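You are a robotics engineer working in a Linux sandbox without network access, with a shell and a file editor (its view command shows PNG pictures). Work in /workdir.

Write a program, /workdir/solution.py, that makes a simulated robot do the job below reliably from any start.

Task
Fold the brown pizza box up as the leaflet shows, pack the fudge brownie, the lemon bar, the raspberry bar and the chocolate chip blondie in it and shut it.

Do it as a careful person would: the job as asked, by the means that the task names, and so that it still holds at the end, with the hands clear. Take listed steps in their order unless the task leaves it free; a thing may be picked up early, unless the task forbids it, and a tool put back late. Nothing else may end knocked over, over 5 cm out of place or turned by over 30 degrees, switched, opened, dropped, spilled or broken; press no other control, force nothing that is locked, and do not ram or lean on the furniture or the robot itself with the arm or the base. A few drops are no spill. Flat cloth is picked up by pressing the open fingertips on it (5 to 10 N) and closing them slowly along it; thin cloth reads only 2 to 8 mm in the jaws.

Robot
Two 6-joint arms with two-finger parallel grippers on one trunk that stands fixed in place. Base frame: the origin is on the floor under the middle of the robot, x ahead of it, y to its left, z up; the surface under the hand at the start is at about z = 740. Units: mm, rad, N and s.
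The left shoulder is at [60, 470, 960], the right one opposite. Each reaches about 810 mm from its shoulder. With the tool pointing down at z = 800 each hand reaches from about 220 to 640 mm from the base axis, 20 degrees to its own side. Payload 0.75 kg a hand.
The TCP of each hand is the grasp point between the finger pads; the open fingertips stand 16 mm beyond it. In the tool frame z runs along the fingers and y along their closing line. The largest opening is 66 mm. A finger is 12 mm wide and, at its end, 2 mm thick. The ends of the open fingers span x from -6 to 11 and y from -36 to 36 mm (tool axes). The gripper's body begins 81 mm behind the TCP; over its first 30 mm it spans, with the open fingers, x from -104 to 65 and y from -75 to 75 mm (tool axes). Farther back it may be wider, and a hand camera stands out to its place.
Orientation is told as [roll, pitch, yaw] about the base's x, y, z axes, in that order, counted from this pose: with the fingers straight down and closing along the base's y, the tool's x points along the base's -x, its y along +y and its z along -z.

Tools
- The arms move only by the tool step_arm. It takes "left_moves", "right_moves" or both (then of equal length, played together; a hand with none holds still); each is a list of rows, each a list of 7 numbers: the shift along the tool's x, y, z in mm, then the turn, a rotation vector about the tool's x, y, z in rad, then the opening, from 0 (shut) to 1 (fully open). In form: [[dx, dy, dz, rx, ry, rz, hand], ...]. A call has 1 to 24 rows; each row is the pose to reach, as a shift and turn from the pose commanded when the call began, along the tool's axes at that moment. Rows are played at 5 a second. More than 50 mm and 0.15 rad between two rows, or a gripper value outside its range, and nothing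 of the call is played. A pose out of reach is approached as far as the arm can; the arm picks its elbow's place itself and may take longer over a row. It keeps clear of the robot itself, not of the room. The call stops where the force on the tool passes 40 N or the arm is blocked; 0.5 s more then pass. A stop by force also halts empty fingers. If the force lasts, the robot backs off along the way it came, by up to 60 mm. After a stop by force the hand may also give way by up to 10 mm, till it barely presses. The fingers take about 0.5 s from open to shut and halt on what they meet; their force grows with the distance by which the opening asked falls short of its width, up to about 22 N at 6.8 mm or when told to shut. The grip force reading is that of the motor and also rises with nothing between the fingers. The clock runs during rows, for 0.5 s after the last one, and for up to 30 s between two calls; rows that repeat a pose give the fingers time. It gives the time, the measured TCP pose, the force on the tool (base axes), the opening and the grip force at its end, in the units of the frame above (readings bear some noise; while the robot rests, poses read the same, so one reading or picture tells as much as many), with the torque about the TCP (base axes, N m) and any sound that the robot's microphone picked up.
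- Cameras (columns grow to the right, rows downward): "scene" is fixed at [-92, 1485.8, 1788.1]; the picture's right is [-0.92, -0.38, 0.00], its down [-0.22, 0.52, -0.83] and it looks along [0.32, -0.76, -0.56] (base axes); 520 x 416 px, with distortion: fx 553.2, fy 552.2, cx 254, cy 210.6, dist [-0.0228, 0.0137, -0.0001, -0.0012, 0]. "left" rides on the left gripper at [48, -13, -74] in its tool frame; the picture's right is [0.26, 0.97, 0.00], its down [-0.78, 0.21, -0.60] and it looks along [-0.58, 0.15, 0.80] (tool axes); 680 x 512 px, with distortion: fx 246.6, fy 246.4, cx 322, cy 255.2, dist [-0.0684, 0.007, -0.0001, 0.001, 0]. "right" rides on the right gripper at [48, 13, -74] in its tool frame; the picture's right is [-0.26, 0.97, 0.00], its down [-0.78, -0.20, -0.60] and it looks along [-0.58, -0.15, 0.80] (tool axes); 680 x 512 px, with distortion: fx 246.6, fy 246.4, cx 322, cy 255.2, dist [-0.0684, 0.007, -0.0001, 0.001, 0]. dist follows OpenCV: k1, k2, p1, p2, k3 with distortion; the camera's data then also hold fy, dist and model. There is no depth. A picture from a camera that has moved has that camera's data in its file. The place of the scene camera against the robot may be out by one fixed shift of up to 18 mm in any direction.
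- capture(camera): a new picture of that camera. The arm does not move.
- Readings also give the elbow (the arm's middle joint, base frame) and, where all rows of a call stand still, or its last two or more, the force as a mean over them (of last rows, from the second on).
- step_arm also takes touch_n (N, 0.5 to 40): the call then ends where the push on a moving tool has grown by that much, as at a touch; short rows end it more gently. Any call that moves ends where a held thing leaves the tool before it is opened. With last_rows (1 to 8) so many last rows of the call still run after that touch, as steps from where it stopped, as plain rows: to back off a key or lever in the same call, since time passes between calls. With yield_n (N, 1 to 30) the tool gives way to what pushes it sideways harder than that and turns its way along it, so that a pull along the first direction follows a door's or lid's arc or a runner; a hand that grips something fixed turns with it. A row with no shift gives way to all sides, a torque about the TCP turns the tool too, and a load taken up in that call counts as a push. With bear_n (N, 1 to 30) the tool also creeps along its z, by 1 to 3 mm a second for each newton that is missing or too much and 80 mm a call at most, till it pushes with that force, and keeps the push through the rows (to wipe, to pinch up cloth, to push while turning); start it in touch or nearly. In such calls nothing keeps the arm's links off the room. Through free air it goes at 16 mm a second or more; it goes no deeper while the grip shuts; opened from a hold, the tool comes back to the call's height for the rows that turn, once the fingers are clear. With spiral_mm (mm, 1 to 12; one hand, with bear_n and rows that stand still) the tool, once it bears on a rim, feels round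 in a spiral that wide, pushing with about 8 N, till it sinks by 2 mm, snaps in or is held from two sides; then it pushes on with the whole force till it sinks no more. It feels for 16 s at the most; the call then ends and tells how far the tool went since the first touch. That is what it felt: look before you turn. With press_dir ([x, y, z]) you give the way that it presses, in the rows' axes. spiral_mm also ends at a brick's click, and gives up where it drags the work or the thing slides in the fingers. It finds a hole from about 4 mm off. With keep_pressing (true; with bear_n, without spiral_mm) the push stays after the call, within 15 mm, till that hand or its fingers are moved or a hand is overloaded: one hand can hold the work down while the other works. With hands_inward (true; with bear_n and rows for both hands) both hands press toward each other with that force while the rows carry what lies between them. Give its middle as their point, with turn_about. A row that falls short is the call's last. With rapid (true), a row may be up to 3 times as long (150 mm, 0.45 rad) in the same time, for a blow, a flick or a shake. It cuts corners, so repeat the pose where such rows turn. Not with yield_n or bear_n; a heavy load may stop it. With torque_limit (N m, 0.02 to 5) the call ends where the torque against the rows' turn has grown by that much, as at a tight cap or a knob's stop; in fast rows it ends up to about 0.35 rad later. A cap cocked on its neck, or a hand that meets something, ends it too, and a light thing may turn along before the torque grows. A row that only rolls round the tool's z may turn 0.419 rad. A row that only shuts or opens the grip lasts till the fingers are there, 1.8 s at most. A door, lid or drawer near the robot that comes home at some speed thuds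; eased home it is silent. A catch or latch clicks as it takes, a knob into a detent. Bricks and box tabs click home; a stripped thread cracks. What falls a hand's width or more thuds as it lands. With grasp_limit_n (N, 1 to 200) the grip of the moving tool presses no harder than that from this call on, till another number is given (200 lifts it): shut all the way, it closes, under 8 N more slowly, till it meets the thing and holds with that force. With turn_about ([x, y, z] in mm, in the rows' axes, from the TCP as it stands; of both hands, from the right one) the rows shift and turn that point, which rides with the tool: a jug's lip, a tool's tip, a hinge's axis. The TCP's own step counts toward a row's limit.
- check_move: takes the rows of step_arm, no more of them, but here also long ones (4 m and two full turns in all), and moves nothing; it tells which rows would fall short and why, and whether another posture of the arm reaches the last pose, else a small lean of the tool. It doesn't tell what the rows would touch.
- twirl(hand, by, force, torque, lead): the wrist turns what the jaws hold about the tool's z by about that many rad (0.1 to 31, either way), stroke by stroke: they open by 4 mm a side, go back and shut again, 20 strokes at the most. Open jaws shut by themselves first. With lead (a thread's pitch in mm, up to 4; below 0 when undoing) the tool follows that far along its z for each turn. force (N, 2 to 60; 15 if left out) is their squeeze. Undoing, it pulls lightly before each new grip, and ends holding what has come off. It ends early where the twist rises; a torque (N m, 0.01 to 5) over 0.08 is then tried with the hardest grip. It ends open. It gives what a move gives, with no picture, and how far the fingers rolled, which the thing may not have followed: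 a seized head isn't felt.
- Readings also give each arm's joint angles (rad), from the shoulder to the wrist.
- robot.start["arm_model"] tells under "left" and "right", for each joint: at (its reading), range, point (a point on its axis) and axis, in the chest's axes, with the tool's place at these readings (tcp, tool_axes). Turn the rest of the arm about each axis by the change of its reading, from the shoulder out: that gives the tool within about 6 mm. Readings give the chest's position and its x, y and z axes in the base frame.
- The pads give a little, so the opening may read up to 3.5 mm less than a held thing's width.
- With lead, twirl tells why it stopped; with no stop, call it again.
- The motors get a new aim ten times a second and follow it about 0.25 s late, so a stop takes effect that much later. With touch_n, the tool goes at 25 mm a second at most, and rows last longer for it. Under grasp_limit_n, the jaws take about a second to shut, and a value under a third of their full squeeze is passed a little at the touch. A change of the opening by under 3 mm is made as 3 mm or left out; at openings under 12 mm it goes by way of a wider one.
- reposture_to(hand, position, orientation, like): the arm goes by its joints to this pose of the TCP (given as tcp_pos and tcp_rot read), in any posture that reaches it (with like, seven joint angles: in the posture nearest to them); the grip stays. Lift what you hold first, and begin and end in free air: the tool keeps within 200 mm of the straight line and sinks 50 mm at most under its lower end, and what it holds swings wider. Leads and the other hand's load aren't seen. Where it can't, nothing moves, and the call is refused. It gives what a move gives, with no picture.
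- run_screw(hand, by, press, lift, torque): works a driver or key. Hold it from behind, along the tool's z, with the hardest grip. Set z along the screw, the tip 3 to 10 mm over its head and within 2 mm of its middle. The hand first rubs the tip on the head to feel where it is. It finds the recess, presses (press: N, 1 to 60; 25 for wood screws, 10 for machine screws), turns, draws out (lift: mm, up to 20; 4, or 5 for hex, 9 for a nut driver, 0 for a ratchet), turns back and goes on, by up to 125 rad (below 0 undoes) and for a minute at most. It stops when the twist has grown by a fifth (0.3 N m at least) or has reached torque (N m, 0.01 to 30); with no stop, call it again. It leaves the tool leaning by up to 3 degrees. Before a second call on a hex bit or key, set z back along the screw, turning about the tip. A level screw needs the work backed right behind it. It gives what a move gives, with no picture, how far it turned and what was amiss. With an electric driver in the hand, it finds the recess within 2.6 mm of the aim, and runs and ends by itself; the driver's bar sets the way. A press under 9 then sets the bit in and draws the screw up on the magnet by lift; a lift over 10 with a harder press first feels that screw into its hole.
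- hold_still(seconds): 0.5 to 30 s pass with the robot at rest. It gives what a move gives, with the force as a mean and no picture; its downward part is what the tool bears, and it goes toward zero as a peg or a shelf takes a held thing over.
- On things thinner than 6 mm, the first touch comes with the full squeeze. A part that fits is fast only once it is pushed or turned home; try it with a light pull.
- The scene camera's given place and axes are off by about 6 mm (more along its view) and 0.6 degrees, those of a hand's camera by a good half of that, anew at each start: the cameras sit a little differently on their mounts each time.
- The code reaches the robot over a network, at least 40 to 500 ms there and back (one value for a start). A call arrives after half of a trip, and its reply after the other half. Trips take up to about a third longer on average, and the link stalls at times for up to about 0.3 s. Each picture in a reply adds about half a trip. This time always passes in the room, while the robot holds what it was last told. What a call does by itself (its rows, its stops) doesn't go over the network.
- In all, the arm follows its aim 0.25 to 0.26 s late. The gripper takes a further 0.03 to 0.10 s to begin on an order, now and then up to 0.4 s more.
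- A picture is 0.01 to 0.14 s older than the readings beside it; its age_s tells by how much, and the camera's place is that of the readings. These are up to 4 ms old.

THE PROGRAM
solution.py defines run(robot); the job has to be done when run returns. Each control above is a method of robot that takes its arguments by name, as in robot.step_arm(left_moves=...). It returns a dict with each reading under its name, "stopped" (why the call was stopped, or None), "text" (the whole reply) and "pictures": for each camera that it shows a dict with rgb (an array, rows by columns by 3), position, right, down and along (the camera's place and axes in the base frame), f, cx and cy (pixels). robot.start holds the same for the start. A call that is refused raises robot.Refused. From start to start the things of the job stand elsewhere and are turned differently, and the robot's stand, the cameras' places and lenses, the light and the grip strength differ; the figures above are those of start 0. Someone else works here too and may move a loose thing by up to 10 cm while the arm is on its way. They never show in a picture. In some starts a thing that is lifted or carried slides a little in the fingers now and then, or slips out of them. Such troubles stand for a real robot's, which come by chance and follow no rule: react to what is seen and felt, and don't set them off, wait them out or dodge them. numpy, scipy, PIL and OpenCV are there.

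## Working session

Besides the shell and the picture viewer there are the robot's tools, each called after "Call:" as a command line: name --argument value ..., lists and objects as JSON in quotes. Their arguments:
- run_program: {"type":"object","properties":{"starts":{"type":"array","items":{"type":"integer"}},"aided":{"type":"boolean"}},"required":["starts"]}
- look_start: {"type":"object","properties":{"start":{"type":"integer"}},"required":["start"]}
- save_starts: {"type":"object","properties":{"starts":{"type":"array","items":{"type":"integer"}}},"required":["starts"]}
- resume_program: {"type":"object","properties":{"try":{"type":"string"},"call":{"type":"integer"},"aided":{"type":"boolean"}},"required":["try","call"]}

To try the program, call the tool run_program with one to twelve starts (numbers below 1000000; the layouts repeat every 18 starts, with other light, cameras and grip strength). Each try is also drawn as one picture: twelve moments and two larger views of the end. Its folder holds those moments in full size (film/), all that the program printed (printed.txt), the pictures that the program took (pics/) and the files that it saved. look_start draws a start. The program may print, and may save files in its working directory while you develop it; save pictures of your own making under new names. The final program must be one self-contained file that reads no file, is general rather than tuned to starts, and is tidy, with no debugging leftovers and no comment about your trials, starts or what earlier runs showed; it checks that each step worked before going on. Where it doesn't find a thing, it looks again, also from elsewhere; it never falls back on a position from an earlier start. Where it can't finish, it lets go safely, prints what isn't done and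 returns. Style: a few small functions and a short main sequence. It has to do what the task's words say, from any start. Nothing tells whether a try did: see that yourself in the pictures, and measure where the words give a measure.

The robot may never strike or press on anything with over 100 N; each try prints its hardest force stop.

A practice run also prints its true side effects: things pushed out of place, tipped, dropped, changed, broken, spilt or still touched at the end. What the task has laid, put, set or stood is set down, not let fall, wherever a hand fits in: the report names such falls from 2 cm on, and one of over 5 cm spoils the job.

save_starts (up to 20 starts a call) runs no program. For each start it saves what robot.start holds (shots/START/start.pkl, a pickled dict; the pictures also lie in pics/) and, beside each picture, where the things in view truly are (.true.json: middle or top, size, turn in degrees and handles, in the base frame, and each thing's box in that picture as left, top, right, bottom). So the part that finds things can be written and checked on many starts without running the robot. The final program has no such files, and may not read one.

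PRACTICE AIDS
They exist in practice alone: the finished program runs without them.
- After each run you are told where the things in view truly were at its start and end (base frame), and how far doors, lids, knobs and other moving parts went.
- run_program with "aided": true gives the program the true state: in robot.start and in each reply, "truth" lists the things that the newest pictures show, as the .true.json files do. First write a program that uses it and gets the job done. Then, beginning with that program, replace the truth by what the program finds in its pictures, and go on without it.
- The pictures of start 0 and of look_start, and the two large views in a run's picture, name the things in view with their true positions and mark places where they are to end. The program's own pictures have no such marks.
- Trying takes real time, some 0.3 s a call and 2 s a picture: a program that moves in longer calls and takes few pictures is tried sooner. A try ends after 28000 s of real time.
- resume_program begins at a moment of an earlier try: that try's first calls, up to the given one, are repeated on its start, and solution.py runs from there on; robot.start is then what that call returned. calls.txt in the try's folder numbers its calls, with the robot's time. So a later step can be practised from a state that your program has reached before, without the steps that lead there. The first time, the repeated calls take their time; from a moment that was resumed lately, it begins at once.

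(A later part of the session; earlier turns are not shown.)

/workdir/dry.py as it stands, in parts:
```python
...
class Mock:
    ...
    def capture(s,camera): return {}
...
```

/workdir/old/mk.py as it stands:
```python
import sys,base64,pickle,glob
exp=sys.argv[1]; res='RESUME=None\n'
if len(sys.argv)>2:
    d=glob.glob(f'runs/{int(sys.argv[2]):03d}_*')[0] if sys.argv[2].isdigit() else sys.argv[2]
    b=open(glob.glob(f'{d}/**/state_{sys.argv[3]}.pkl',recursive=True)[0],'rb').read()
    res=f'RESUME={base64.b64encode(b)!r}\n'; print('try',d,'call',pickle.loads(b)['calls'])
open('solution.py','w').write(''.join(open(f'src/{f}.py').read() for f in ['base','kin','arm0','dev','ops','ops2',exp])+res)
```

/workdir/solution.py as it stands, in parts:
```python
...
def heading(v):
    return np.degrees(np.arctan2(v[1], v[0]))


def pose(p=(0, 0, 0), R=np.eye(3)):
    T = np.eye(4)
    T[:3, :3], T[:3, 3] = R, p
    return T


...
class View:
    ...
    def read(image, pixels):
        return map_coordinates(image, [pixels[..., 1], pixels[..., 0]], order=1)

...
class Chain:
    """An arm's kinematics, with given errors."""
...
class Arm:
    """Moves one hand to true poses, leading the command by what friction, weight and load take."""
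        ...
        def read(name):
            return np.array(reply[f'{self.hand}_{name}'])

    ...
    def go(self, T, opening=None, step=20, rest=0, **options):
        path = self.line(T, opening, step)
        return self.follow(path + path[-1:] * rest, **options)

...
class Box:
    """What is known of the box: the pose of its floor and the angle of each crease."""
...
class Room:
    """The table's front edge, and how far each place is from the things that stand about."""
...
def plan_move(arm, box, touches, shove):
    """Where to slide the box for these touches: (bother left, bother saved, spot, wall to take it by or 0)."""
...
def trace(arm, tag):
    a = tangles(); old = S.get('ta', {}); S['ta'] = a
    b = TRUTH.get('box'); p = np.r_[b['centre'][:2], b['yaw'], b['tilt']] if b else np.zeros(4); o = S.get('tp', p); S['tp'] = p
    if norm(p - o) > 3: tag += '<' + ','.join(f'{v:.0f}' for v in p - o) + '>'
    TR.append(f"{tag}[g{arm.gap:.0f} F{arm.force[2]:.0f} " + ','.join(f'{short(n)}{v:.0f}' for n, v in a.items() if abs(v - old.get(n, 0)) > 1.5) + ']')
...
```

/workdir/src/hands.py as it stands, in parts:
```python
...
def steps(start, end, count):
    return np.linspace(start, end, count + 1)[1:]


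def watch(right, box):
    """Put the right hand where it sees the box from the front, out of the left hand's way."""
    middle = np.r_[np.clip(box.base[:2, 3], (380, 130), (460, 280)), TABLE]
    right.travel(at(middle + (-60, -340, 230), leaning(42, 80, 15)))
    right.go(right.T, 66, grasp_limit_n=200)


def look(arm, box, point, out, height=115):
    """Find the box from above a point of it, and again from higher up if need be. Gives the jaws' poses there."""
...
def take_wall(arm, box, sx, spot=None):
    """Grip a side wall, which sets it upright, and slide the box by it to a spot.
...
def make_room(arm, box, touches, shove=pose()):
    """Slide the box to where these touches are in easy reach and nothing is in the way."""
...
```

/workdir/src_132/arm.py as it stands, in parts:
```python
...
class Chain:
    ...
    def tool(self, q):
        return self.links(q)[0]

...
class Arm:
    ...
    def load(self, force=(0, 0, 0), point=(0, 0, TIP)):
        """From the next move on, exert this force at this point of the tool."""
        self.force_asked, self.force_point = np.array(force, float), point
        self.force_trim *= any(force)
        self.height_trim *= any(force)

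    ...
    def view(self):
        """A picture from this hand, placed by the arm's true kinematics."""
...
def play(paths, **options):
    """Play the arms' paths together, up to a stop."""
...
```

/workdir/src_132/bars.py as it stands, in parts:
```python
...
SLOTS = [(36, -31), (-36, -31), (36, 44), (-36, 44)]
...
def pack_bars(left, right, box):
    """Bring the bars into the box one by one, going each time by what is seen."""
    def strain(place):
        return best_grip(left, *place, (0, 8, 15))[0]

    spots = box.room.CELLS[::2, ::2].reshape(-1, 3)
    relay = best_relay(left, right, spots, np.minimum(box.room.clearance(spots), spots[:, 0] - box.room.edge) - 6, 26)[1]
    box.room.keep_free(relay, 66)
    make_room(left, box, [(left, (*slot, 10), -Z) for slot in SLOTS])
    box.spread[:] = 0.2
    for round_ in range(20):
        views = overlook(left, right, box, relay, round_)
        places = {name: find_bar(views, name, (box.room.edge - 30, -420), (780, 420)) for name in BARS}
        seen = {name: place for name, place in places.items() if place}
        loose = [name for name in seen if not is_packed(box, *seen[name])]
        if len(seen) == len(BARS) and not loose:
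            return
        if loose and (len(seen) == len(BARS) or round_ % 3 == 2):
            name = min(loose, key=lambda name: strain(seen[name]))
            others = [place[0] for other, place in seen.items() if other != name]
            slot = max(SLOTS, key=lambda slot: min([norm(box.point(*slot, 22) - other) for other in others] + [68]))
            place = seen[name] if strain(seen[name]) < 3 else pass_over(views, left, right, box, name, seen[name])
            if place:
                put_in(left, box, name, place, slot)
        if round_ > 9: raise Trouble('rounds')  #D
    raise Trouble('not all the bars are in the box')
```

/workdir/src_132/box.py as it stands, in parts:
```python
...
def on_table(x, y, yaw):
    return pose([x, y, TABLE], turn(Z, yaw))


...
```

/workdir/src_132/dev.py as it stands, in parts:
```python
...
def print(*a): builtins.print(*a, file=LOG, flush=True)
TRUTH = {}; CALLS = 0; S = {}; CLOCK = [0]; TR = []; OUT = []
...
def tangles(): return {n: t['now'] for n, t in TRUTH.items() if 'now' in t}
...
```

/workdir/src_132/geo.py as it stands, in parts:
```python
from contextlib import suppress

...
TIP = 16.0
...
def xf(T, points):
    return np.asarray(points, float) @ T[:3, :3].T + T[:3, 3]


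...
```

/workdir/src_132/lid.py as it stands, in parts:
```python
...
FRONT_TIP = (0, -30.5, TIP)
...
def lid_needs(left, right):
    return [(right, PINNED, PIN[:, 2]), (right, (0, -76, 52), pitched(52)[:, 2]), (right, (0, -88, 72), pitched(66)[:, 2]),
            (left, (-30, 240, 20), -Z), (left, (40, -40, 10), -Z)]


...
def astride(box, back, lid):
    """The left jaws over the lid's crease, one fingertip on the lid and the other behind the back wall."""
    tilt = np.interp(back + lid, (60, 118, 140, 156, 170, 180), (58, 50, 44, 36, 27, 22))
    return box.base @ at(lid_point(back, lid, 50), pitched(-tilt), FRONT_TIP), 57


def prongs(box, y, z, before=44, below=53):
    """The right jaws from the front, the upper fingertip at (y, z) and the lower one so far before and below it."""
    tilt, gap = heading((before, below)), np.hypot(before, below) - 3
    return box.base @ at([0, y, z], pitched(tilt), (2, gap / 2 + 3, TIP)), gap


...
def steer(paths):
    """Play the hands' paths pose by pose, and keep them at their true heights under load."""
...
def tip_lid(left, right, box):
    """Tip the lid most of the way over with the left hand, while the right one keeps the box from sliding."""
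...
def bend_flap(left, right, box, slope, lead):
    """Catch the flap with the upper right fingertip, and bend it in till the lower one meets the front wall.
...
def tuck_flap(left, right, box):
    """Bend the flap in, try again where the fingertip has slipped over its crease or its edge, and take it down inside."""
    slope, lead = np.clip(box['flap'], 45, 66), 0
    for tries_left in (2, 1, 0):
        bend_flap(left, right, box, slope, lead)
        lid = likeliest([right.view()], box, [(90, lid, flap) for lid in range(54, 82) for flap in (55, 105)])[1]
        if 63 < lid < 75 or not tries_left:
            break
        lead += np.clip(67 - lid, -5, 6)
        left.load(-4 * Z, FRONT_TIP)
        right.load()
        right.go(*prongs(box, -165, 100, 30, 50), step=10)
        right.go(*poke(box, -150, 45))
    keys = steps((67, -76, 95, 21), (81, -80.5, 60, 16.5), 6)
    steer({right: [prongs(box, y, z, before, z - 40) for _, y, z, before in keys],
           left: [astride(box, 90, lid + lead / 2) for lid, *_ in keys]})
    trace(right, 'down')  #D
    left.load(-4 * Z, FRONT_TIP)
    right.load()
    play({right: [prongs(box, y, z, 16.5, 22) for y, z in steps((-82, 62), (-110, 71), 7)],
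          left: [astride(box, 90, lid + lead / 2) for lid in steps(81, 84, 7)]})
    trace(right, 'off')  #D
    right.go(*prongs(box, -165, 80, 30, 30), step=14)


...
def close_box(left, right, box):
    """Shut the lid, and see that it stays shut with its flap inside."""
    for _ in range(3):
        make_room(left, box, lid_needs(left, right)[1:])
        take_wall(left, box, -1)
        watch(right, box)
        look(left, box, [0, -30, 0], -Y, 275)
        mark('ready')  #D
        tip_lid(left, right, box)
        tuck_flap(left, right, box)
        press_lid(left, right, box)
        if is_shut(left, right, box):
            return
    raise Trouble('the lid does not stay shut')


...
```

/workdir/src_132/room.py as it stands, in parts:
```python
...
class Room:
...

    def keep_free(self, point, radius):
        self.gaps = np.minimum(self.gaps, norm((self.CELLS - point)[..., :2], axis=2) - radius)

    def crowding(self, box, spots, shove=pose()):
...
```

```bash
cd /workdir && for d in runs/132_start*; do echo $d; awk '/mark fold_lid_flaps/{p=1} p{print} /mark raise_lid/{exit}' $d/log.txt | tail -2 | head -1 | cut -c1-200;  awk '/mark pack_bars/{p=1} p{print} /mark ready/{exit}' $d/log.txt | grep -E "plan|ba[0-9]" | tail -3 | cut -c1-160; done
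```

```text
runs/132_start27
1125 1926s  [462 168] -0 sh0.79 err [ 3.1 12.6] 1.1 to90(78) in90(101) ba40(28) li3(16) fl72(66) le86(89) lbe80(84) lw90(94) ri87 rbe81 rw97
1399 2326s  [480 181] -9 sh0.90 err [-0.2  0.9] 0.3 to90(78) in90(101) ba41(28) li-1(16) fl76(66) le90
1402 2328s  [480 181] -9 sh0.91 err [-0.3  1.1] 0.4 to90(78) in90(101) ba41(28) li-1(16) fl76(66) le90
1414 2345s  [481 181] -9 sh0.89 err [0.6 0.9] 0.4 to90(78) in90(101) ba41(28) li-0(16) fl76(66) le90
runs/132_start36
1086 2290s  [432 120] 9 sh0.87 err [1.5 1.1] -0.0 to90(83) in90(96) ba44(36) li7(17) fl66 le88 lbe85 lw93 ri89 rbe85 rw93
   plan 0.4 34.6 [440. 160.] 5 -1
runs/132_start38
1079 2060s  [463 158] -2 sh0.82 err [0.6 1.2] -0.3 to90(79) in90(100) ba42(37) li11(18) fl66(63) le88 lbe87 lw84(87) ri90 rbe85 rw93
1292 2434s  [464 157] -1 sh0.86 err [-0.3  1.5] -0.2 to90(79) in90(100) ba41(37) li11(17)
1304 2454s  [465 157] -2 sh0.80 err [-0.2  1.5] -0.3 to90(79) in90(100) ba41(37) li11(17) le89
runs/132_start40
1032 1677s  [460 159] -1 sh0.83 err [-0.9 -0.1] 0.0 to90(79) in90(100) ba41(37) li13(17) fl69(66) le91 lbe86 lw88 ri89 rbe85 rw95
runs/132_start43
1081 1872s  [462 154] -0 sh0.80 err [0.9 7.6] 0.2 to90(82) in90(97) ba46(38) li8(17) fl67 le89 lbe81(87) lw91 ri87 rbe81(85) rw96
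runs/132_start45
1098 2123s  [432 137] 9 sh0.72 err [ 0.1 10. ] -0.3 ba38 li17 fl62(65) le88 lbe84 lw89(94) rbe86 rw85(88)
   plan 1.6 106.1 [440. 220.] -10 -1
runs/132_start48
1116 1958s  [452 139] 4 sh0.88 err [1.3 1.5] 0.4 ba44(36) li8(17) fl64 le89 lbe85 lw92 rbe85 rw93
   plan 0.3 42.8 [410. 220.] -5 -1
runs/132_start49
1065 1927s  [430 204] 4 sh0.75 err [-1.  15.2] -0.2 to90(78) in90(101) ba50(37) li3(17) fl68(65) lbe80(85) lw91(94) ri85(89) rbe85 rw94
1249 2232s  [409 208] -0 sh0.72 err [0.6 0.4] -0.1 to90(78) in90(101) ba49(37) li2(17) le89 lbe81(85)
1252 2235s  [409 208] -0 sh0.79 err [0.5 0.5] -0.1 to90(78) in90(101) ba49(37) li2(17) le89 lbe81(85)
1264 2253s  [408 208] -0 sh0.81 err [-1.4 -0. ] -0.1 to90(78) in90(101) ba49(37) li2(17) le90 lbe81(85)
runs/132_start50
1040 1928s  [462 178] -1 sh0.62>0.62>0.62 err [3.2 8.5] 0.7 to90(85) in90(94) ba52(36) li-2(17) fl67(64) le87 lbe83 lw92 ri88 rbe85 rw95
1359 2434s  [492 182] -9 sh0.81 err [2.6 2.6] 0.8 to90(85) in90(94) ba50(36) li-2(15) fl69(64) le90 lw87(94)
1362 2436s  [492 181] -9 sh0.79 err [2.2 1.8] 0.7 to90(85) in90(94) ba50(36) li-2(15) fl69(64) le90 lw87(94)
1374 2455s  [493 180] -9 sh0.73 err [1.9 1.2] 0.7 to90(85) in90(94) ba50(36) li-2(15) fl69(64) le88 lw88(94)
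runs/132_start51
1084 2074s  [461 146] -1 sh0.85 err [-0.5  0.5] 0.1 to90(79) in90(100) ba41(36) li13(17) fl69(65) le89 lbe85 lw87 ri89 rbe85 rw95
runs/132_start52
1021 1894s  [465 158] -1 sh0.75 err [ 2.1 13.9] 0.2 to90(79) in90(100) ba50(36) li3(17) fl70(66) le85(89) lbe81(84) lw89(95) ri86 rbe81 rw94
1278 2315s  [461 145] -1 sh0.78 err [-0.9  0.8] 0.1 to90(79) in90(100) ba49(36) li2(17) fl70(66) lw90(95)
1290 2334s  [462 145] -1 sh0.79 err [-0.8  0.7] 0.1 to90(79) in90(100) ba49(36) li2(17) fl70(66) le89 lw90(95)
runs/132_start53
1168 2122s  [462 157] -0 sh0.86 err [-0.3  0.9] -0.8 to90(86) ba46(37) li6(17) fl71(67) le89 lbe85 lw91(94) rbe85 rw95
   plan 0.5 2.2 [390. 240.] -5 1
   plan 0.1 4.2 [390. 240.] -5 1
1481 2625s  [393 261] -4 sh0.82 err [0.  1.8] -0.1 to90(86) ba41(37) li11(16) fl72(67) le91 ri90
```

```bash
cd /workdir && cat mk.py src/e2.py && cat src/arm.py && ls runs/132_start50 | grep -v look_ | head -30; cat runs/132_start50/calls.txt | sed -n '1270,1276p' | cut -c1-200
```

```text
import sys,base64,pickle,glob,os
PARTS=['geo','blank','view','arm','box','survey','room','hands','front','lid','bars','job']
src=''.join(open(f'src/{f}.py').read() for f in PARTS if os.path.exists(f'src/{f}.py'))
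if sys.argv[1]=='final':
    open('solution.py','w').write(open('src/head.py').read()+''.join(l for l in src.splitlines(True) if not l.rstrip().endswith('#D')).rstrip()+'\n'); sys.exit()
res='RESUME=None\n'
if len(sys.argv)>2:
    d=glob.glob(f'runs/{int(sys.argv[2]):03d}_*')[0] if sys.argv[2].isdigit() else glob.glob('runs/'+sys.argv[2]+'*')[0]
    b=open(glob.glob(f'{d}/**/state_{sys.argv[3]}.pkl',recursive=True)[0],'rb').read()
    res=f'RESUME={base64.b64encode(b)!r}\n'; print('try',d,'call',pickle.loads(b)['calls'])
open('solution.py','w').write(src+open('src/dev.py').read()+open(f'src/{sys.argv[1]}.py').read()+res)
PATIENCE = 1
trace0 = trace
def trace(arm, tag):
    if tag != 's': trace0(arm, tag); flush() if tag == 'in' else 0
def skew(arm, d):
    for c in (arm.true,): c.point = c.point + d; c.home = pose(d) @ c.home
def main():
    watch(R, box)
    look(L, box, [0, -30, 0], -Y, 275)
    dl, dr = np.array(DL), np.array(DR)
    skew(L, dl); skew(R, dr)
    tip_lid(L, R, box); tuck_flap(L, R, box); press_lid(L, R, box)
    skew(L, -dl); skew(R, -dr)
    print(is_shut(L, R, box), tangles())
DL, DR = (0, -3, -4), (0, 3, 5)
# ---------------------------------------------------------------- the arms
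JOINTS = [0, 1, 3, 4, 5, 6]
# Likely size of an arm's errors: base (6), joint zeros (6), link lengths (15), camera mount (6).
ARM_ERROR = np.r_[[3.8] * 3, [0.33] * 3, 0.45, 0.35, 0.25, 1.5, 1.6, 1.9, [0.4] * 15, [2.8] * 3, [0.25] * 3]


class Chain:
    """An arm's kinematics, with given errors."""

    def __init__(self, model, chest, error=np.zeros(33)):
        base = pose(chest) @ nudged(error[:6])
        shifts = np.cumsum(np.r_[0, 0, 0, error[12:27]].reshape(6, 3), 0)
        self.axis = unit(np.array(model['axis'])[JOINTS]) @ base[:3, :3].T
        self.point = xf(base, np.array(model['point'])[JOINTS] + shifts)
        self.zero = np.array(model['at'])[JOINTS] - np.radians(error[6:12])
        self.limits = np.array(model['range'])[JOINTS].T
        self.home = base @ pose(model['tcp'] + shifts[-1], nearest_rotation(np.array(model['tool_axes']).T))
        self.camera_error = nudged(error[27:])

    def links(self, q):
        """The tool's pose, and each joint's axis with a point on it."""
        turns = Rot.from_rotvec(self.axis * (q - self.zero)[:, None]).as_matrix()
        R, t, lines = np.eye(3), np.zeros(3), []
        for axis, point, turned in zip(self.axis, self.point, turns):
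            lines.append((R @ axis, R @ point + t))
            t, R = t + R @ (point - turned @ point), R @ turned
        return (pose(t, R) @ self.home, *np.swapaxes(lines, 0, 1))

    def tool(self, q):
        return self.links(q)[0]

    def torques(self, q, force, point):
        """Joint torques (N m) to hold the arm up, and to exert a force at a point of the tool."""
        T, axis, on = self.links(q)
        masses = [(on[2], 2), (on[4], 5), (xf(T, -120 * Z), 6)]
        weight = sum((axis * np.cross(p - on, -9.81 * Z)).sum(1) * (np.arange(6) < n) for p, n in masses)
        return weight / 1000, (axis * np.cross(xf(T, point) - on, force)).sum(1) / 1000

    def solve(self, T, q):
        """The joint angles for a pose, starting from q; None if it is out of reach."""
        for _ in range(40):
            now, axis, on = self.links(q)
            miss = np.r_[T[:3, 3] - now[:3, 3], 200 * rotvec(T[:3, :3] @ now[:3, :3].T)]
            if norm(miss) < 0.02:
                break
            J = np.c_[np.cross(axis, now[:3, 3] - on), 200 * axis].T
            step = np.linalg.solve(J.T @ J + 4 * np.eye(6), J.T @ miss)
            q = np.clip(q + step * min(1, 0.4 / abs(step).max()), *self.limits)
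        return q if norm(miss) < 0.5 else None


class Arm:
    """Moves one hand to true poses, leading the command by what friction, weight and load take."""

    def __init__(self, robot, hand):
        self.robot, self.hand, self.other, self.clicks = robot, hand, None, 0
        self.model = robot.start['arm_model'][hand], robot.start['chest position']
        self.told = self.true = Chain(*self.model)
        self.mount = inv(self.told.home) @ camera_pose(robot.start['pictures'][hand])
        self.note(robot.start)
        self.q, self.lean, self.opening = self.q_read, np.zeros(6), self.gap
        self.force_asked, self.force_point, self.force_trim, self.height_trim = np.zeros(3), np.zeros(3), 0, 0
        self.command = self.aim()

    def note(self, reply):
        def read(name):
            return np.array(reply[f'{self.hand}_{name}'])

        self.reading = pose(read('tcp_pos'), Rot.from_euler('xyz', read('tcp_rot')).as_matrix() @ DOWN)
        joints = read('joint angles')[JOINTS]
        solved = self.told.solve(self.reading, joints)
        self.q_read = joints if solved is None else solved
        self.force, self.moment = read('contact_force'), read('moment')
        self.gap, self.squeeze = float(read('finger_gap')), float(read('grasp_force'))
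        self.stopped = reply.get('stopped')
        self.clicks += reply.get('text', '').count('click')

    @property
    def T(self):
        return self.true.tool(self.q)

    def away(self, point):
        """The heading from the shoulder to a point."""
        return heading(point - self.true.point[1])

    def strain(self, tips, pointing):
        """How awkward it is to have the fingertips there: too far out, too near in, or the wrist too straight."""
        wrist = tips - 216 * pointing - self.true.point[1]
        out = norm(wrist[:, :2], axis=1)
        slope = np.arctan2(wrist[:, 2], out) - np.arccos(np.minimum(norm(wrist, axis=1) / 606, 1))
        forearm = np.c_[wrist[:, :2] * (np.cos(slope) / out)[:, None], np.sin(slope)]
        bend = np.degrees(np.arccos(np.clip((forearm * pointing).sum(1), -1, 1)))
        far = np.hypot(out - 302, wrist[:, 2] - 47) - 268
        near = np.maximum(310 - norm((tips - self.true.point[1])[:, :2], axis=1), 280 - tips[:, 0])
        near = np.maximum(near, 270 - tips[:, 0] + 216 * pointing[:, 0] * (pointing[:, 2] > -0.6))
        return (np.array([far / 8, near / 10, (26 - bend) / 5]).clip(0) ** 2).sum(0)

    def aim(self, pushing=True):
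        weight, load = self.told.torques(self.q, self.force_asked * pushing, self.force_point)
        friction = [3, 7.7, 5, 3.3, 4.5, 3.5] + abs(weight - load) * [0, 1.1, 0.7, 0, 0, 0]
        lead = [0, -2.2, -0.6, 0, 0, 0] - weight * [0, 2, 1.1, 10, 5.7, 0] + load * [5, 5.6, 3, 11, 7, 30]
        return pose(self.height_trim * pushing * Z) @ self.told.tool(self.q + (lead + self.lean * friction) / 1000)

    def halt(self):
        """Take it that the robot now holds the hand where it is, with no push."""
        self.q, self.lean = self.q_read, np.zeros(6)
        self.command = self.aim(pushing=False)

    def line(self, T, opening=None, step=20):
        """A straight path from where the hand is, as (pose, opening in mm) for each row."""
        start, opening = self.T, self.opening if opening is None else opening
        move = offset(inv(start) @ T)
        rows = int(max(norm(move[:3]) / step, norm(move[3:]) / 7)) + 1
        return [(between(start, T, (i + 1) / rows), opening) for i in range(rows)]

    def joints_for(self, poses):
        """The joint angles for poses in a row; None if one is out of reach."""
        joints = [self.q]
        for T in poses:
            joints.append(self.true.solve(T, joints[-1]))
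            if joints[-1] is None:
                return None
        return joints[1:]

    def commands(self, path):
        joints, commands, last = self.joints_for([T for T, _ in path]), [], self.command
        if not joints:
            raise Trouble(f'the {self.hand} hand cannot reach {path[-1][0][:3, 3].round()}')
        for q, (_, opening) in zip(joints, path):
            self.lean, self.q, self.opening = np.clip(self.lean + (q - self.q) / 0.002, -1, 1), q, opening
            aim = self.aim()
            move = offset(inv(last) @ aim)
            rows = int(max(norm(move[:3]) / 48, norm(move[3:]) / 8.3)) + 1
            commands += [(between(last, aim, (i + 1) / rows), opening) for i in range(rows)]
            last = aim
        return commands

    def rows(self, commands):
        moves = [(inv(self.command) @ T, opening) for T, opening in commands]
        self.command = commands[-1][0]
        return [np.r_[T[:3, 3], rotvec(T[:3, :3]), np.clip(opening / 66, 0, 1)].tolist() for T, opening in moves]

    def follow(self, path, **options):
        return play({self: path}, **options)

    def go(self, T, opening=None, step=20, rest=0, **options):
        path = self.line(T, opening, step)
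        return self.follow(path + path[-1:] * rest, **options)

    def load(self, force=(0, 0, 0), point=(0, 0, TIP)):
        """From the next move on, exert this force at this point of the tool."""
        self.force_asked, self.force_point = np.array(force, float), point
        self.force_trim *= any(force)
        self.height_trim *= any(force)

    def trim_height(self):
        """From the next move on, make up for the height by which the hand was off in the last one."""
        off = xf(self.T, self.force_point)[2] - xf(self.true.tool(self.q_read), self.force_point)[2]
        self.height_trim = np.clip(self.height_trim + 0.6 * off, -14, 14)

    def press(self, path, force, point=(0, 0, TIP), **options):
        """Follow a path while pushing; the downward push is trimmed by what is felt."""
        self.load(force + self.force_trim * Z, point)
        reply = self.follow(path, **options)
        if not reply['stopped']:
            self.force_trim += np.clip(0.7 * (force[2] + self.force[2]), -5, 5)
        return reply

    def posture(self, T):
        """The joint angles with the least twisted wrist for a pose; None if it is out of reach."""
        swing = np.radians(self.away(T[:3, 3])) * self.true.axis[0, 2]
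        seeds = [np.array([swing, 0.5, 1, roll, bend, -roll]) for roll in (0, -1.2, 1.2) for bend in (0.8, -0.6)]
        found = [q for q in (self.true.solve(T, seed) for seed in [self.q] + seeds) if q is not None]
        return min(found, key=lambda q: abs(q[3]) + abs(q[5]) + 0.1 * abs(q - self.q).sum(), default=None)

    def travel(self, T, tries=3):
        """Go by the joints through free air; this also puts the robot's aim in step with ours."""
        q, before = self.posture(T), (self.lean, self.q, self.command)
        if q is None or not tries:
            raise Trouble(f'the {self.hand} hand cannot reach {T[:3, 3].round()}')
        self.load()
        self.lean, self.q = np.clip(self.lean + (q - self.q) / 0.002, -1, 1), q
        self.command = self.aim()
        angles = Rot.from_matrix(self.command[:3, :3] @ DOWN).as_euler('xyz')
        try:
            take_in([self], self.robot.reposture_to(hand=self.hand, position=self.command[:3, 3].tolist(),
                                                    orientation=angles.tolist(), like=np.insert(q, 2, 0).tolist()))
        except self.robot.Refused:
            print('   refused travel', self.hand, T[:3, 3])  #D
            self.lean, self.q, self.command = before
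            self.rise(35)
            self.travel(T, tries - 1)

    def drawn_in(self, T):
        """The pose, shifted level toward the shoulder if it is too far out for its height."""
        wrist = xf(T, -200 * Z) - self.true.point[1]
        spare = np.sqrt(592 ** 2 - wrist[2] ** 2) / norm(wrist[:2]) - 1
        return pose(min(spare, 0) * wrist * (1, 1, 0)) @ T

    def rise(self, height=75, opening=None, step=14):
        self.load()
        self.go(self.drawn_in(pose(height * Z) @ self.T), opening, step)

    def view(self):
        """A picture from this hand, placed by the arm's true kinematics."""
        view = View(self.robot.capture(camera=self.hand)['pictures'][self.hand], self.hand)
        told = pose(self.reading[:3, 3], view.T[:3, :3] @ self.mount[:3, :3].T)
        q = self.told.solve(told, self.q_read)
        view.q = self.q_read if q is None else q
        view.T = self.camera(self.true, view.q)
        return view

    def camera(self, chain, q):
        return chain.tool(q) @ self.mount @ chain.camera_error


def take_in(moved, reply):
    """Note a reply's readings; a stop leaves both arms aiming at where they are."""
    for arm in (moved[0], moved[0].other):
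        arm.note(reply)
        if reply['stopped'] or f'{arm.hand} hand out of reach' in reply['text']:
            meant = arm.q
            arm.halt()
            arm.q = arm.q if arm in moved else meant
    extras(reply)  #D


def play(paths, **options):
    """Play the arms' paths together, up to a stop."""
    commands = {arm: arm.commands(path) for arm, path in paths.items()}
    count = max(map(len, commands.values()))
    for first in range(0, count, 24):
        rows = {f'{arm.hand}_moves': arm.rows((list_ + list_[-1:] * count)[first:min(first + 24, count)])
                for arm, list_ in commands.items()}
        reply = next(iter(paths)).robot.step_arm(**rows, **options)
        take_in(list(paths), reply)
        if reply['stopped']:
            break
    return reply


calls.txt
film
film.png
log.txt
pics
printed.txt
solution.py
state_crease_front.pkl
state_find_box.pkl
state_fold_ears.pkl
state_fold_lid_flaps.pkl
state_fold_sides.pkl
state_lock_front.pkl
state_pack_bars.pkl
state_raise_lid.pkl
state_ready.pkl
state_square.pkl
1270 2312.2 s capture
1271 2314.0 s reposture_to
1272 2314.9 s step_arm
1273 2315.2 s capture
1274 2319.2 s step_arm
1275 2322.8 s reposture_to
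1276 2324.0 s step_arm
```

```bash
cd /workdir && cat > src/e8.py <<'EOF'
PATIENCE = 1
from PIL import Image
def tips(tag):
    b = TRUTH['box']; B = inv(S['gauge']) @ on_table(*b['centre'][:2], b['yaw'])
    up = xf(inv(B) @ R.true.tool(R.q_read), (2, R.gap / 2 + 3, TIP)); lo = xf(inv(B) @ R.true.tool(R.q_read), (2, -R.gap / 2 - 3, TIP))
    lt = xf(inv(B) @ L.true.tool(L.q_read), FRONT_TIP); a = tangles()
    print(tag, 'up', up, 'lo', lo, 'Lf', lt, 'FR', R.force @ B[:3, :3], 'FL', L.force @ B[:3, :3], f'trim {R.height_trim:.1f} {L.height_trim:.1f} g{R.gap:.0f} box', np.array(b['centre']), b['tilt'], [round(a[k]) for k in ('back', 'lid', 'flap', 'front')])
def snap(tag):
    for cam in ('right', 'scene'):
        Image.fromarray(R.robot.capture(camera=cam)['pictures'][cam]['rgb']).save(f'my_{tag}_{cam}.png')
def tuck2(left, right, box):
    slope, lead = np.clip(box['flap'], 45, 66), 0
    bend_flap(left, right, box, slope, lead)
    right.view(); tips('in')
    keys = steps((67, -76, 95, 21), (81, -80.5, 60, 16.5), 6)
    for lid, y, z, before in keys:
        steer({right: [prongs(box, y, z, before, z - 40)], left: [astride(box, 90, lid + lead / 2)]})
        tips(f'k{z:.0f}')
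    snap('down'); tips('down')
    left.load(-4 * Z, FRONT_TIP)
    right.load()
    for (y, z), lid in zip(PATH, steps(81, 84, 7)):
        play({right: [prongs(box, y, z, 16.5, 22)], left: [astride(box, 90, lid + lead / 2)]})
        tips(f'o{y:.0f},{z:.0f}')
    snap('off'); tips('off')
PATH = steps((-82, 62), (-110, 71), 7)
def main():
    make_room(L, box, lid_needs(L, R)[1:])
    take_wall(L, box, -1)
    watch(R, box)
    look(L, box, [0, -30, 0], -Y, 275)
    tip_lid(L, R, box); tuck2(L, R, box)
EOF
python mk.py e8 132_start50 pack_bars
```

```text
try runs/132_start50 call 1273
```

Call:
resume_program --try "132_start50" --call 1273 --aided true

```text
start 50: the program ran to its end; ended at 2459 s after 103 calls; force stops 1, the hardest at 46 N; side effects: bake box lid is still touched; picture: runs/133_start50/film.png
truly, at the start (base frame, mm): brown pizza box middle [397.0, 294.0, 741.0], turned -14.0 degrees; fudge brownie middle [370.0, -104.0, 754.0], turned -6.0 degrees; brown pizza box inside top [397.0, 296.0, 743.0], turned -14.0 degrees; lemon bar middle [445.0, -115.0, 754.0], turned -8.0 degrees; raspberry bar middle [387.0, 5.0, 754.0], turned -10.0 degrees; chocolate chip blondie middle [461.0, -7.0, 754.0], turned -12.0 degrees; brown pizza box left side middle [282.0, 324.0, 741.0], turned to 0.0 degrees (shut 90.0, open 0.0); brown pizza box front wall middle [366.0, 175.0, 741.0], turned to -0.0 degrees (shut 90.0, open 0.0); brown pizza box left front ear middle [252.0, 205.0, 741.0], turned to -0.0 degrees (shut 90.0, open 0.0); brown pizza box wall top middle [358.0, 146.0, 741.0], turned to -0.0 degrees (shut 90.0, open 0.0); brown pizza box back wall middle [427.0, 414.0, 741.0], turned to -0.0 degrees (shut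 90.0, open 0.0); brown pizza box left back ear middle [313.0, 442.0, 741.0], turned to 0.0 degrees (shut 90.0, open 0.0); brown pizza box inner wall middle [351.0, 117.0, 741.0], turned to -0.0 degrees (shut 90.0, open 0.0); brown pizza box right side middle [511.0, 265.0, 741.0], turned to 0.0 degrees (shut 90.0, open 0.0); small baking sheet middle [416.0, -55.0, 746.0], turned -9.0 degrees; brown pizza box right front ear middle [480.0, 146.0, 741.0], turned to -0.0 degrees (shut 90.0, open 0.0)
truly, at the end (base frame, mm): brown pizza box middle [499.0, 180.0, 741.0], turned -10.0 degrees; fudge brownie middle [543.0, 220.0, 753.0], turned -7.0 degrees; brown pizza box inside top [499.0, 181.0, 743.0], turned -10.0 degrees; lemon bar middle [472.0, 231.0, 753.0], turned -9.0 degrees; raspberry bar middle [536.0, 152.0, 753.0], turned -7.0 degrees; chocolate chip blondie middle [463.0, 152.0, 753.0], turned -7.0 degrees; brown pizza box back wall middle [516.0, 276.0, 768.0], turned to 87.3 degrees (shut 90.0, open 0.0); brown pizza box wall top middle [483.0, 88.0, 795.0], turned to 84.7 degrees (shut 90.0, open 0.0); brown pizza box lid flap middle [484.0, 97.0, 798.0], turned to 91.9 degrees (shut 90.0, open 0.0); brown pizza box front wall middle [482.0, 84.0, 768.0], turned to 89.5 degrees (shut 90.0, open 0.0); brown pizza box inner wall middle [483.0, 91.0, 769.0], turned to 94.4 degrees (shut 90.0, open 0.0); brown pizza box left back ear middle [454.0, 283.0, 768.0], turned to 89.4 degrees (shut 90.0, open 0.0); brown pizza box lid middle [500.0, 188.0, 807.0], turned to 84.7 degrees (shut 90.0, open 0.0); brown pizza box right back ear middle [577.0, 261.0, 769.0], turned to 89.4 degrees (shut 90.0, open 0.0); brown pizza box left lid wing middle [415.0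, 196.0, 787.0], turned to 94.4 degrees (shut 90.0, open 0.0); brown pizza box right lid wing middle [584.0, 167.0, 787.0], turned to 93.9 degrees (shut 90.0, open 0.0)
truly, parts that move: brown pizza box left side turns from 90 (shut) to 0 (open) degrees: 0 at the start, 0 to 149.2 on the way, 89.2 at the end; brown pizza box front wall turns from 90 (shut) to 0 (open) degrees: -0 at the start, -0.4 to 93 on the way, 89.5 at the end; brown pizza box left front ear turns from 90 (shut) to 0 (open) degrees: -0 at the start, -38.4 to 138.1 on the way, 90 at the end; brown pizza box wall top turns from 90 (shut) to 0 (open) degrees: -0 at the start, -0 to 86.9 on the way, 84.7 at the end; brown pizza box back wall turns from 90 (shut) to 0 (open) degrees: -0 at the start, -2.7 to 90.5 on the way, 87.3 at the end; brown pizza box left back ear turns from 90 (shut) to 0 (open) degrees: 0 at the start, -38.4 to 142.5 on the way, 89.4 at the end; brown pizza box inner wall turns from 90 (shut) to 0 (open) degrees: -0 at the start, -0 to 131.2 on the way, 94.4 at the end; brown pizza box right side turns from 90 (shut) to 0 (open) degrees: 0 at the start, 0 to 137.5 on the way, 88.9 at the end
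```

```bash
cd /workdir && tail -22 runs/133_start50/log.txt | cut -c1-260; ls runs/133_start50
```

```text
     wall[g2 F-2 ]
1317 2376s  [491 181] -9 sh0.78 err [2.3 2.6] 0.7 to90(85) in90(94) ba50(36) li-2(16) fl69(64) le89 lw87(94)
1320 2379s  [490 180] -9 sh0.77 err [1.7 2.2] 0.6 to90(85) in90(94) ba50(36) li-2(16) fl69(64) le90 lw87(94)
     wall[g2 F-1 ]
1332 2398s  [492 179] -9 sh0.73 err [2.9 1.2] 0.5 to90(85) in90(94) ba50(36) li-2(16) fl69(64) le88 lw88(94)
in up [  3.8 -75.1  94.8] lo [  4.  -97.3  35.5] Lf [-0.  50.4 75.6] FR [ -2.4 -14.3   1.9] FL [-0.5  9.4 -0.4] trim -3.0 3.2 g57 box [495. 181. 741.] 0 [90, 68, 109, 90]
k89 up [  0.8 -75.9  87.1] lo [  0.9 -97.1  34.8] Lf [ 0.3 49.6 74.3] FR [ 0.8 -9.7 -2. ] FL [-2.  10.5  1.2] trim -2.0 2.1 g50 box [496. 181. 741.] 0 [90, 69, 109, 90]
k83 up [  1.1 -77.5  86.9] lo [  1.3 -97.9  40.5] Lf [-0.1 48.  72.7] FR [-0.8 -8.8 -2.5] FL [-0.9 11.1  2.1] trim -4.3 0.9 g45 box [497. 182. 741.] 0 [90, 71, 109, 90]
k78 up [  2.1 -77.8  81.9] lo [  2.5 -97.2  41.4] Lf [ 0.5 47.8 71.6] FR [-0.1 -9.1 -1.8] FL [-1.6 11.2  1.9] trim -7.1 -0.9 g39 box [497. 182. 741.] 0 [90, 72, 108, 90]
k72 up [  1.1 -78.4  75.3] lo [  1.5 -97.3  40.9] Lf [-0.  47.  70.3] FR [-1.2 -9.2 -1.5] FL [-2.2 11.   4.6] trim -9.6 -3.0 g33 box [498. 182. 741.] 0 [90, 74, 108, 90]
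k66 up [  1.8 -78.4  71.4] lo [  2.2 -97.2  42.3] Lf [ 0.4 46.6 68.7] FR [ -2.7 -13.7   0.2] FL [-2.3 11.9  4.8] trim -13.0 -5.3 g29 box [498. 182. 741.] 0 [90, 76, 109, 90]
k60 up [  0.4 -79.7  54.9] lo [  0.5 -97.6  32.5] Lf [ 1.  45.5 66. ] FR [ -2.7 -12.3   2.5] FL [-3.5 10.7  4.5] trim -10.3 -7.3 g23 box [499. 182. 741.] 0 [90, 80, 106, 90]
down up [ -0.6 -79.8  54.9] lo [ -0.5 -97.8  32.5] Lf [ 0.  45.3 66. ] FR [ -2.7 -12.3   2.5] FL [-3.5 10.7  4.5] trim -10.3 -7.3 g23 box [500. 182. 741.] 0 [90, 80, 107, 90]
o-86,63 up [  1.8 -88.3  62.9] lo [   2.1 -107.2   37.8] Lf [ 0.6 46.6 66. ] FR [ 2.9  4.5 -2.5] FL [-2.2  1.6  1.4] trim -0.0 -7.3 g25 box [499. 180. 741.] 0 [90, 80, 95, 90]
o-90,65 up [  0.7 -90.9  63.7] lo [   1.  -109.8   38.7] Lf [ 0.6 47.  65.7] FR [ 3.1  5.1 -3. ] FL [-2.5  0.7  3. ] trim -0.0 -7.3 g25 box [499. 180. 741.] 0 [89, 81, 94, 90]
o-94,66 up [  0.6 -94.4  64.7] lo [   0.9 -113.3   39.6] Lf [ 0.7 47.6 65.3] FR [ 2.5  4.8 -2.5] FL [-1.6  0.4  3.5] trim -0.0 -7.3 g25 box [499. 180. 741.] 0 [88, 82, 94, 90]
o-98,67 up [  1.4 -98.2  66.6] lo [   1.6 -117.1   41.5] Lf [ 0.8 47.6 65.2] FR [ 3.1  5.9 -3. ] FL [-3.2 -0.2  4.1] trim -0.0 -7.3 g25 box [499. 180. 741.] 0 [88, 82, 94, 90]
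o-102,68 up [   1.3 -102.6   66.8] lo [   1.7 -121.5   41.7] Lf [ 0.8 48.  64.9] FR [ 3.9  5.5 -2.8] FL [-3.5  1.2  3.1] trim -0.0 -7.3 g25 box [499. 180. 741.] 0 [88, 83, 93, 90]
o-106,70 up [   3.1 -106.7   68.6] lo [   3.4 -125.6   43.5] Lf [ 0.7 48.5 64.6] FR [ 2.8  4.8 -3.6] FL [-3.2  1.2  4. ] trim -0.0 -7.3 g25 box [499. 180. 741.] 0 [87, 84, 92, 90]
o-110,71 up [   3.1 -110.3   70.3] lo [   3.5 -129.2   45.2] Lf [ 0.8 48.3 63.9] FR [ 3.4  3.9 -3. ] FL [-2.   0.4  4.3] trim -0.0 -7.3 g25 box [499. 180. 741.] 0 [87, 84, 92, 90]
off up [   3.1 -110.3   70.3] lo [   3.5 -129.2   45.2] Lf [ 0.8 48.3 63.9] FR [ 3.4  3.9 -3. ] FL [-2.   0.4  4.3] trim -0.0 -7.3 g25 box [499. 180. 741.] 0 [87, 85, 92, 90]
     s[g57 F2 ba90,lbe90,li56,rbe90] s[g57 F1 li58] s[g57 F1 li60] s[g57 F1 ] tipped[g57 F0 ] caught[g66 F1 li69,fl65] s[g57 F-1 ba88,fl71] s[g57 F-2 fl78] s[g57 F0 fl81] s[g57 F-1 fl85] bent[g54 F1 ] s[g58 F0 li69,fl102] s[g58 F0 ba90,li67,fl108] s[g58 F-0 ] 
calls.txt
film
film.png
log.txt
look_1278.pkl
look_1289.pkl
look_1292.pkl
look_1303.pkl
look_1306.pkl
look_1317.pkl
look_1320.pkl
look_1332.pkl
my_down_right.png
my_down_scene.png
my_off_right.png
my_off_scene.png
pics
printed.txt
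solution.py
```

```bash
cd /workdir && ls -la --time-style=full-iso runs/133_start50/film.png && python - <<'EOF'
import re
def sub(f, a, b):
    s = open(f).read(); assert s.count(a) == 1, (f, a, s.count(a)); open(f, 'w').write(s.replace(a, b))
sub('src/lid.py', """    play({right: [prongs(box, y, z, 16.5, 22) for y, z in steps((-82, 62), (-110, 71), 7)],
          left: [astride(box, 90, lid + lead / 2) for lid in steps(81, 84, 7)]})
    trace(right, 'off')  #D
    right.go(*prongs(box, -165, 80, 30, 30), step=14)
""", """    # The finger is drawn out along its own length, so that it cannot hook the front wall.
    keys = [*steps((81, -81, 61), (83, -83, 63), 3), *steps((83, -83, 63), (84, -108, 82), 7)]
    play({right: [prongs(box, y, z, 16.5, 22) for _, y, z in keys],
          left: [astride(box, 90, lid + lead / 2) for lid, *_ in keys]})
    trace(right, 'off')  #D
    right.go(*prongs(box, -165, 84, 30, 30), step=14)
""")
sub('src/lid.py', """        make_room(left, box, lid_needs(left, right)[1:])
        take_wall(left, box, -1)
""", """        if box['lid'] < 40:  # Farther over, the lid is in the hand's way.
            make_room(left, box, lid_needs(left, right)[1:])
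            take_wall(left, box, -1)
""")
sub('src/room.py', """    def keep_free(self, point, radius):
        self.gaps = np.minimum(self.gaps, norm((self.CELLS - point)[..., :2], axis=2) - radius)
""", """    @contextmanager
    def kept_free(self, point, radius):
        gaps = self.gaps
        self.gaps = np.minimum(gaps, norm((self.CELLS - point)[..., :2], axis=2) - radius)
        try:
            yield
        finally:
            self.gaps = gaps
""")
sub('src/bars.py', """    box.room.keep_free(relay, 66)
    make_room(left, box, [(left, (*slot, 10), -Z) for slot in SLOTS])
""", """    with box.room.kept_free(relay, 66):
        make_room(left, box, [(left, (*slot, 10), -Z) for slot in SLOTS])
""")
sub('src/geo.py', "from contextlib import suppress", "from contextlib import contextmanager, suppress")
EOF
cat src/head.py; head -12 src/geo.py; python mk.py final && python -m pyflakes solution.py 2>/dev/null; python -c "import solution" && grep -n -E "#D|trace\(|compare\(|TR\.|mark\(|print\(|gauge|truth|open\(" solution.py; wc -l solution.py
```

```text
-rw-r--r-- 1 agent agent 1254763 1970-01-01 00:00:00.000000000 +0000 runs/133_start50/film.png
"""Fold a pizza box from its flat blank, pack four bars in it and shut it.

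The hand cameras first look at the flat blank from many sides, which tells where it lies and how the
arms differ from their readings. From then on a model of the box, with an angle for each crease, is
fitted to new pictures before and after each thing that is done to it.
"""
from contextlib import contextmanager, suppress

import cv2
import numpy as np
from numpy.linalg import inv, norm
from scipy.ndimage import map_coordinates
from scipy.optimize import least_squares
from scipy.spatial.transform import Rotation as Rot

# ---------------------------------------------------------------- geometry (mm and degrees)
X, Y, Z = np.eye(3)
DOWN = np.diag([-1., 1, -1])
1719:            print(f'Trouble: {trouble}.')
1729:            print('Not done:', ', '.join(name for name, _ in JOB[done:]))
1731:    print('The box is folded, packed and shut.')
1731 solution.py
```

```bash
cd /workdir && cat > t41.py <<'EOF'
import pickle, glob, sys, numpy as np
import solution as s
for d in sorted(glob.glob('runs/132_start*')):
    st = pickle.load(open(d + '/state_pack_bars.pkl', 'rb')); r0 = pickle.load(open(d + '/state_raise_lid.pkl', 'rb'))['box']['room']
    box = s.Box(); box.__dict__.update(st['box']); A = []
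    for a_ in st['arms']:
        a = s.Arm.__new__(s.Arm); a.__dict__.update(a_); A.append(a)
        for k in ('told', 'true'): c = s.Chain.__new__(s.Chain); c.__dict__.update(a_[k]); setattr(a, k, c)
    L, R = A; out = []
    for room in (st['box']['room'], r0):
        box.room = s.Room.__new__(s.Room); box.room.__dict__.update(room)
        left, saved, spot, sx = s.plan_move(L, box, s.lid_needs(L, R)[1:], s.pose())
        out.append(f'{left:5.1f} {saved:6.1f} {spot[:2, 3].round()} {s.heading(spot[:3, 0]):4.0f} {sx}')
    with box.room.kept_free(np.array([400, 0, 740]), 66): pass
    print(d[-2:], box.base[:2, 3].round(), round(box.yaw), '| old', out[0], '| new', out[1])
EOF
timeout 200 python t41.py
```

```text
27 [479. 180.] 0 | old   0.4   12.9 [480. 180.]  -10 -1 | new   0.2   13.1 [450. 180.]   -5 -1
36 [459. 140.] 15 | old   0.4   34.6 [440. 160.]    5 -1 | new   0.2   34.8 [440. 130.]   10 -1
38 [464. 158.] -1 | old   0.0    0.0 [464. 158.]   -1 -1 | new   0.0    0.0 [464. 158.]   -1 -1
40 [461. 159.] -1 | old   0.0    0.0 [461. 159.]   -1 -1 | new   0.0    0.0 [461. 159.]   -1 -1
43 [452. 170.] 0 | old   0.1    0.0 [450. 170.]    0 -1 | new   0.0    0.0 [452. 170.]    0 -1
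45 [471. 161.] 15 | old   1.6  106.1 [440. 220.]  -10 -1 | new   0.3  107.5 [430. 140.]   10 -1
48 [450. 219.] 4 | old   0.3   42.8 [410. 220.]   -5 -1 | new   0.2   42.9 [420. 200.]    0 -1
49 [431. 189.] 4 | old   0.2    6.7 [410. 210.]    0 -1 | new   0.2    6.7 [410. 210.]    0 -1
50 [499. 199.] 5 | old   7.3  117.3 [490. 180.]  -10 -1 | new   0.3  124.2 [440. 190.]   -5 -1
51 [461. 148.] -1 | old   0.0    0.0 [461. 148.]   -1 -1 | new   0.0    0.0 [461. 148.]   -1 -1
52 [462. 145.] -1 | old   0.0    0.2 [460. 150.]   -1 -1 | new   0.0    0.2 [460. 150.]   -1 -1
53 [451. 226.] -10 | old   0.5    2.2 [390. 240.]   -5 1 | new   0.1    2.4 [450. 210.]  -10 -1
```

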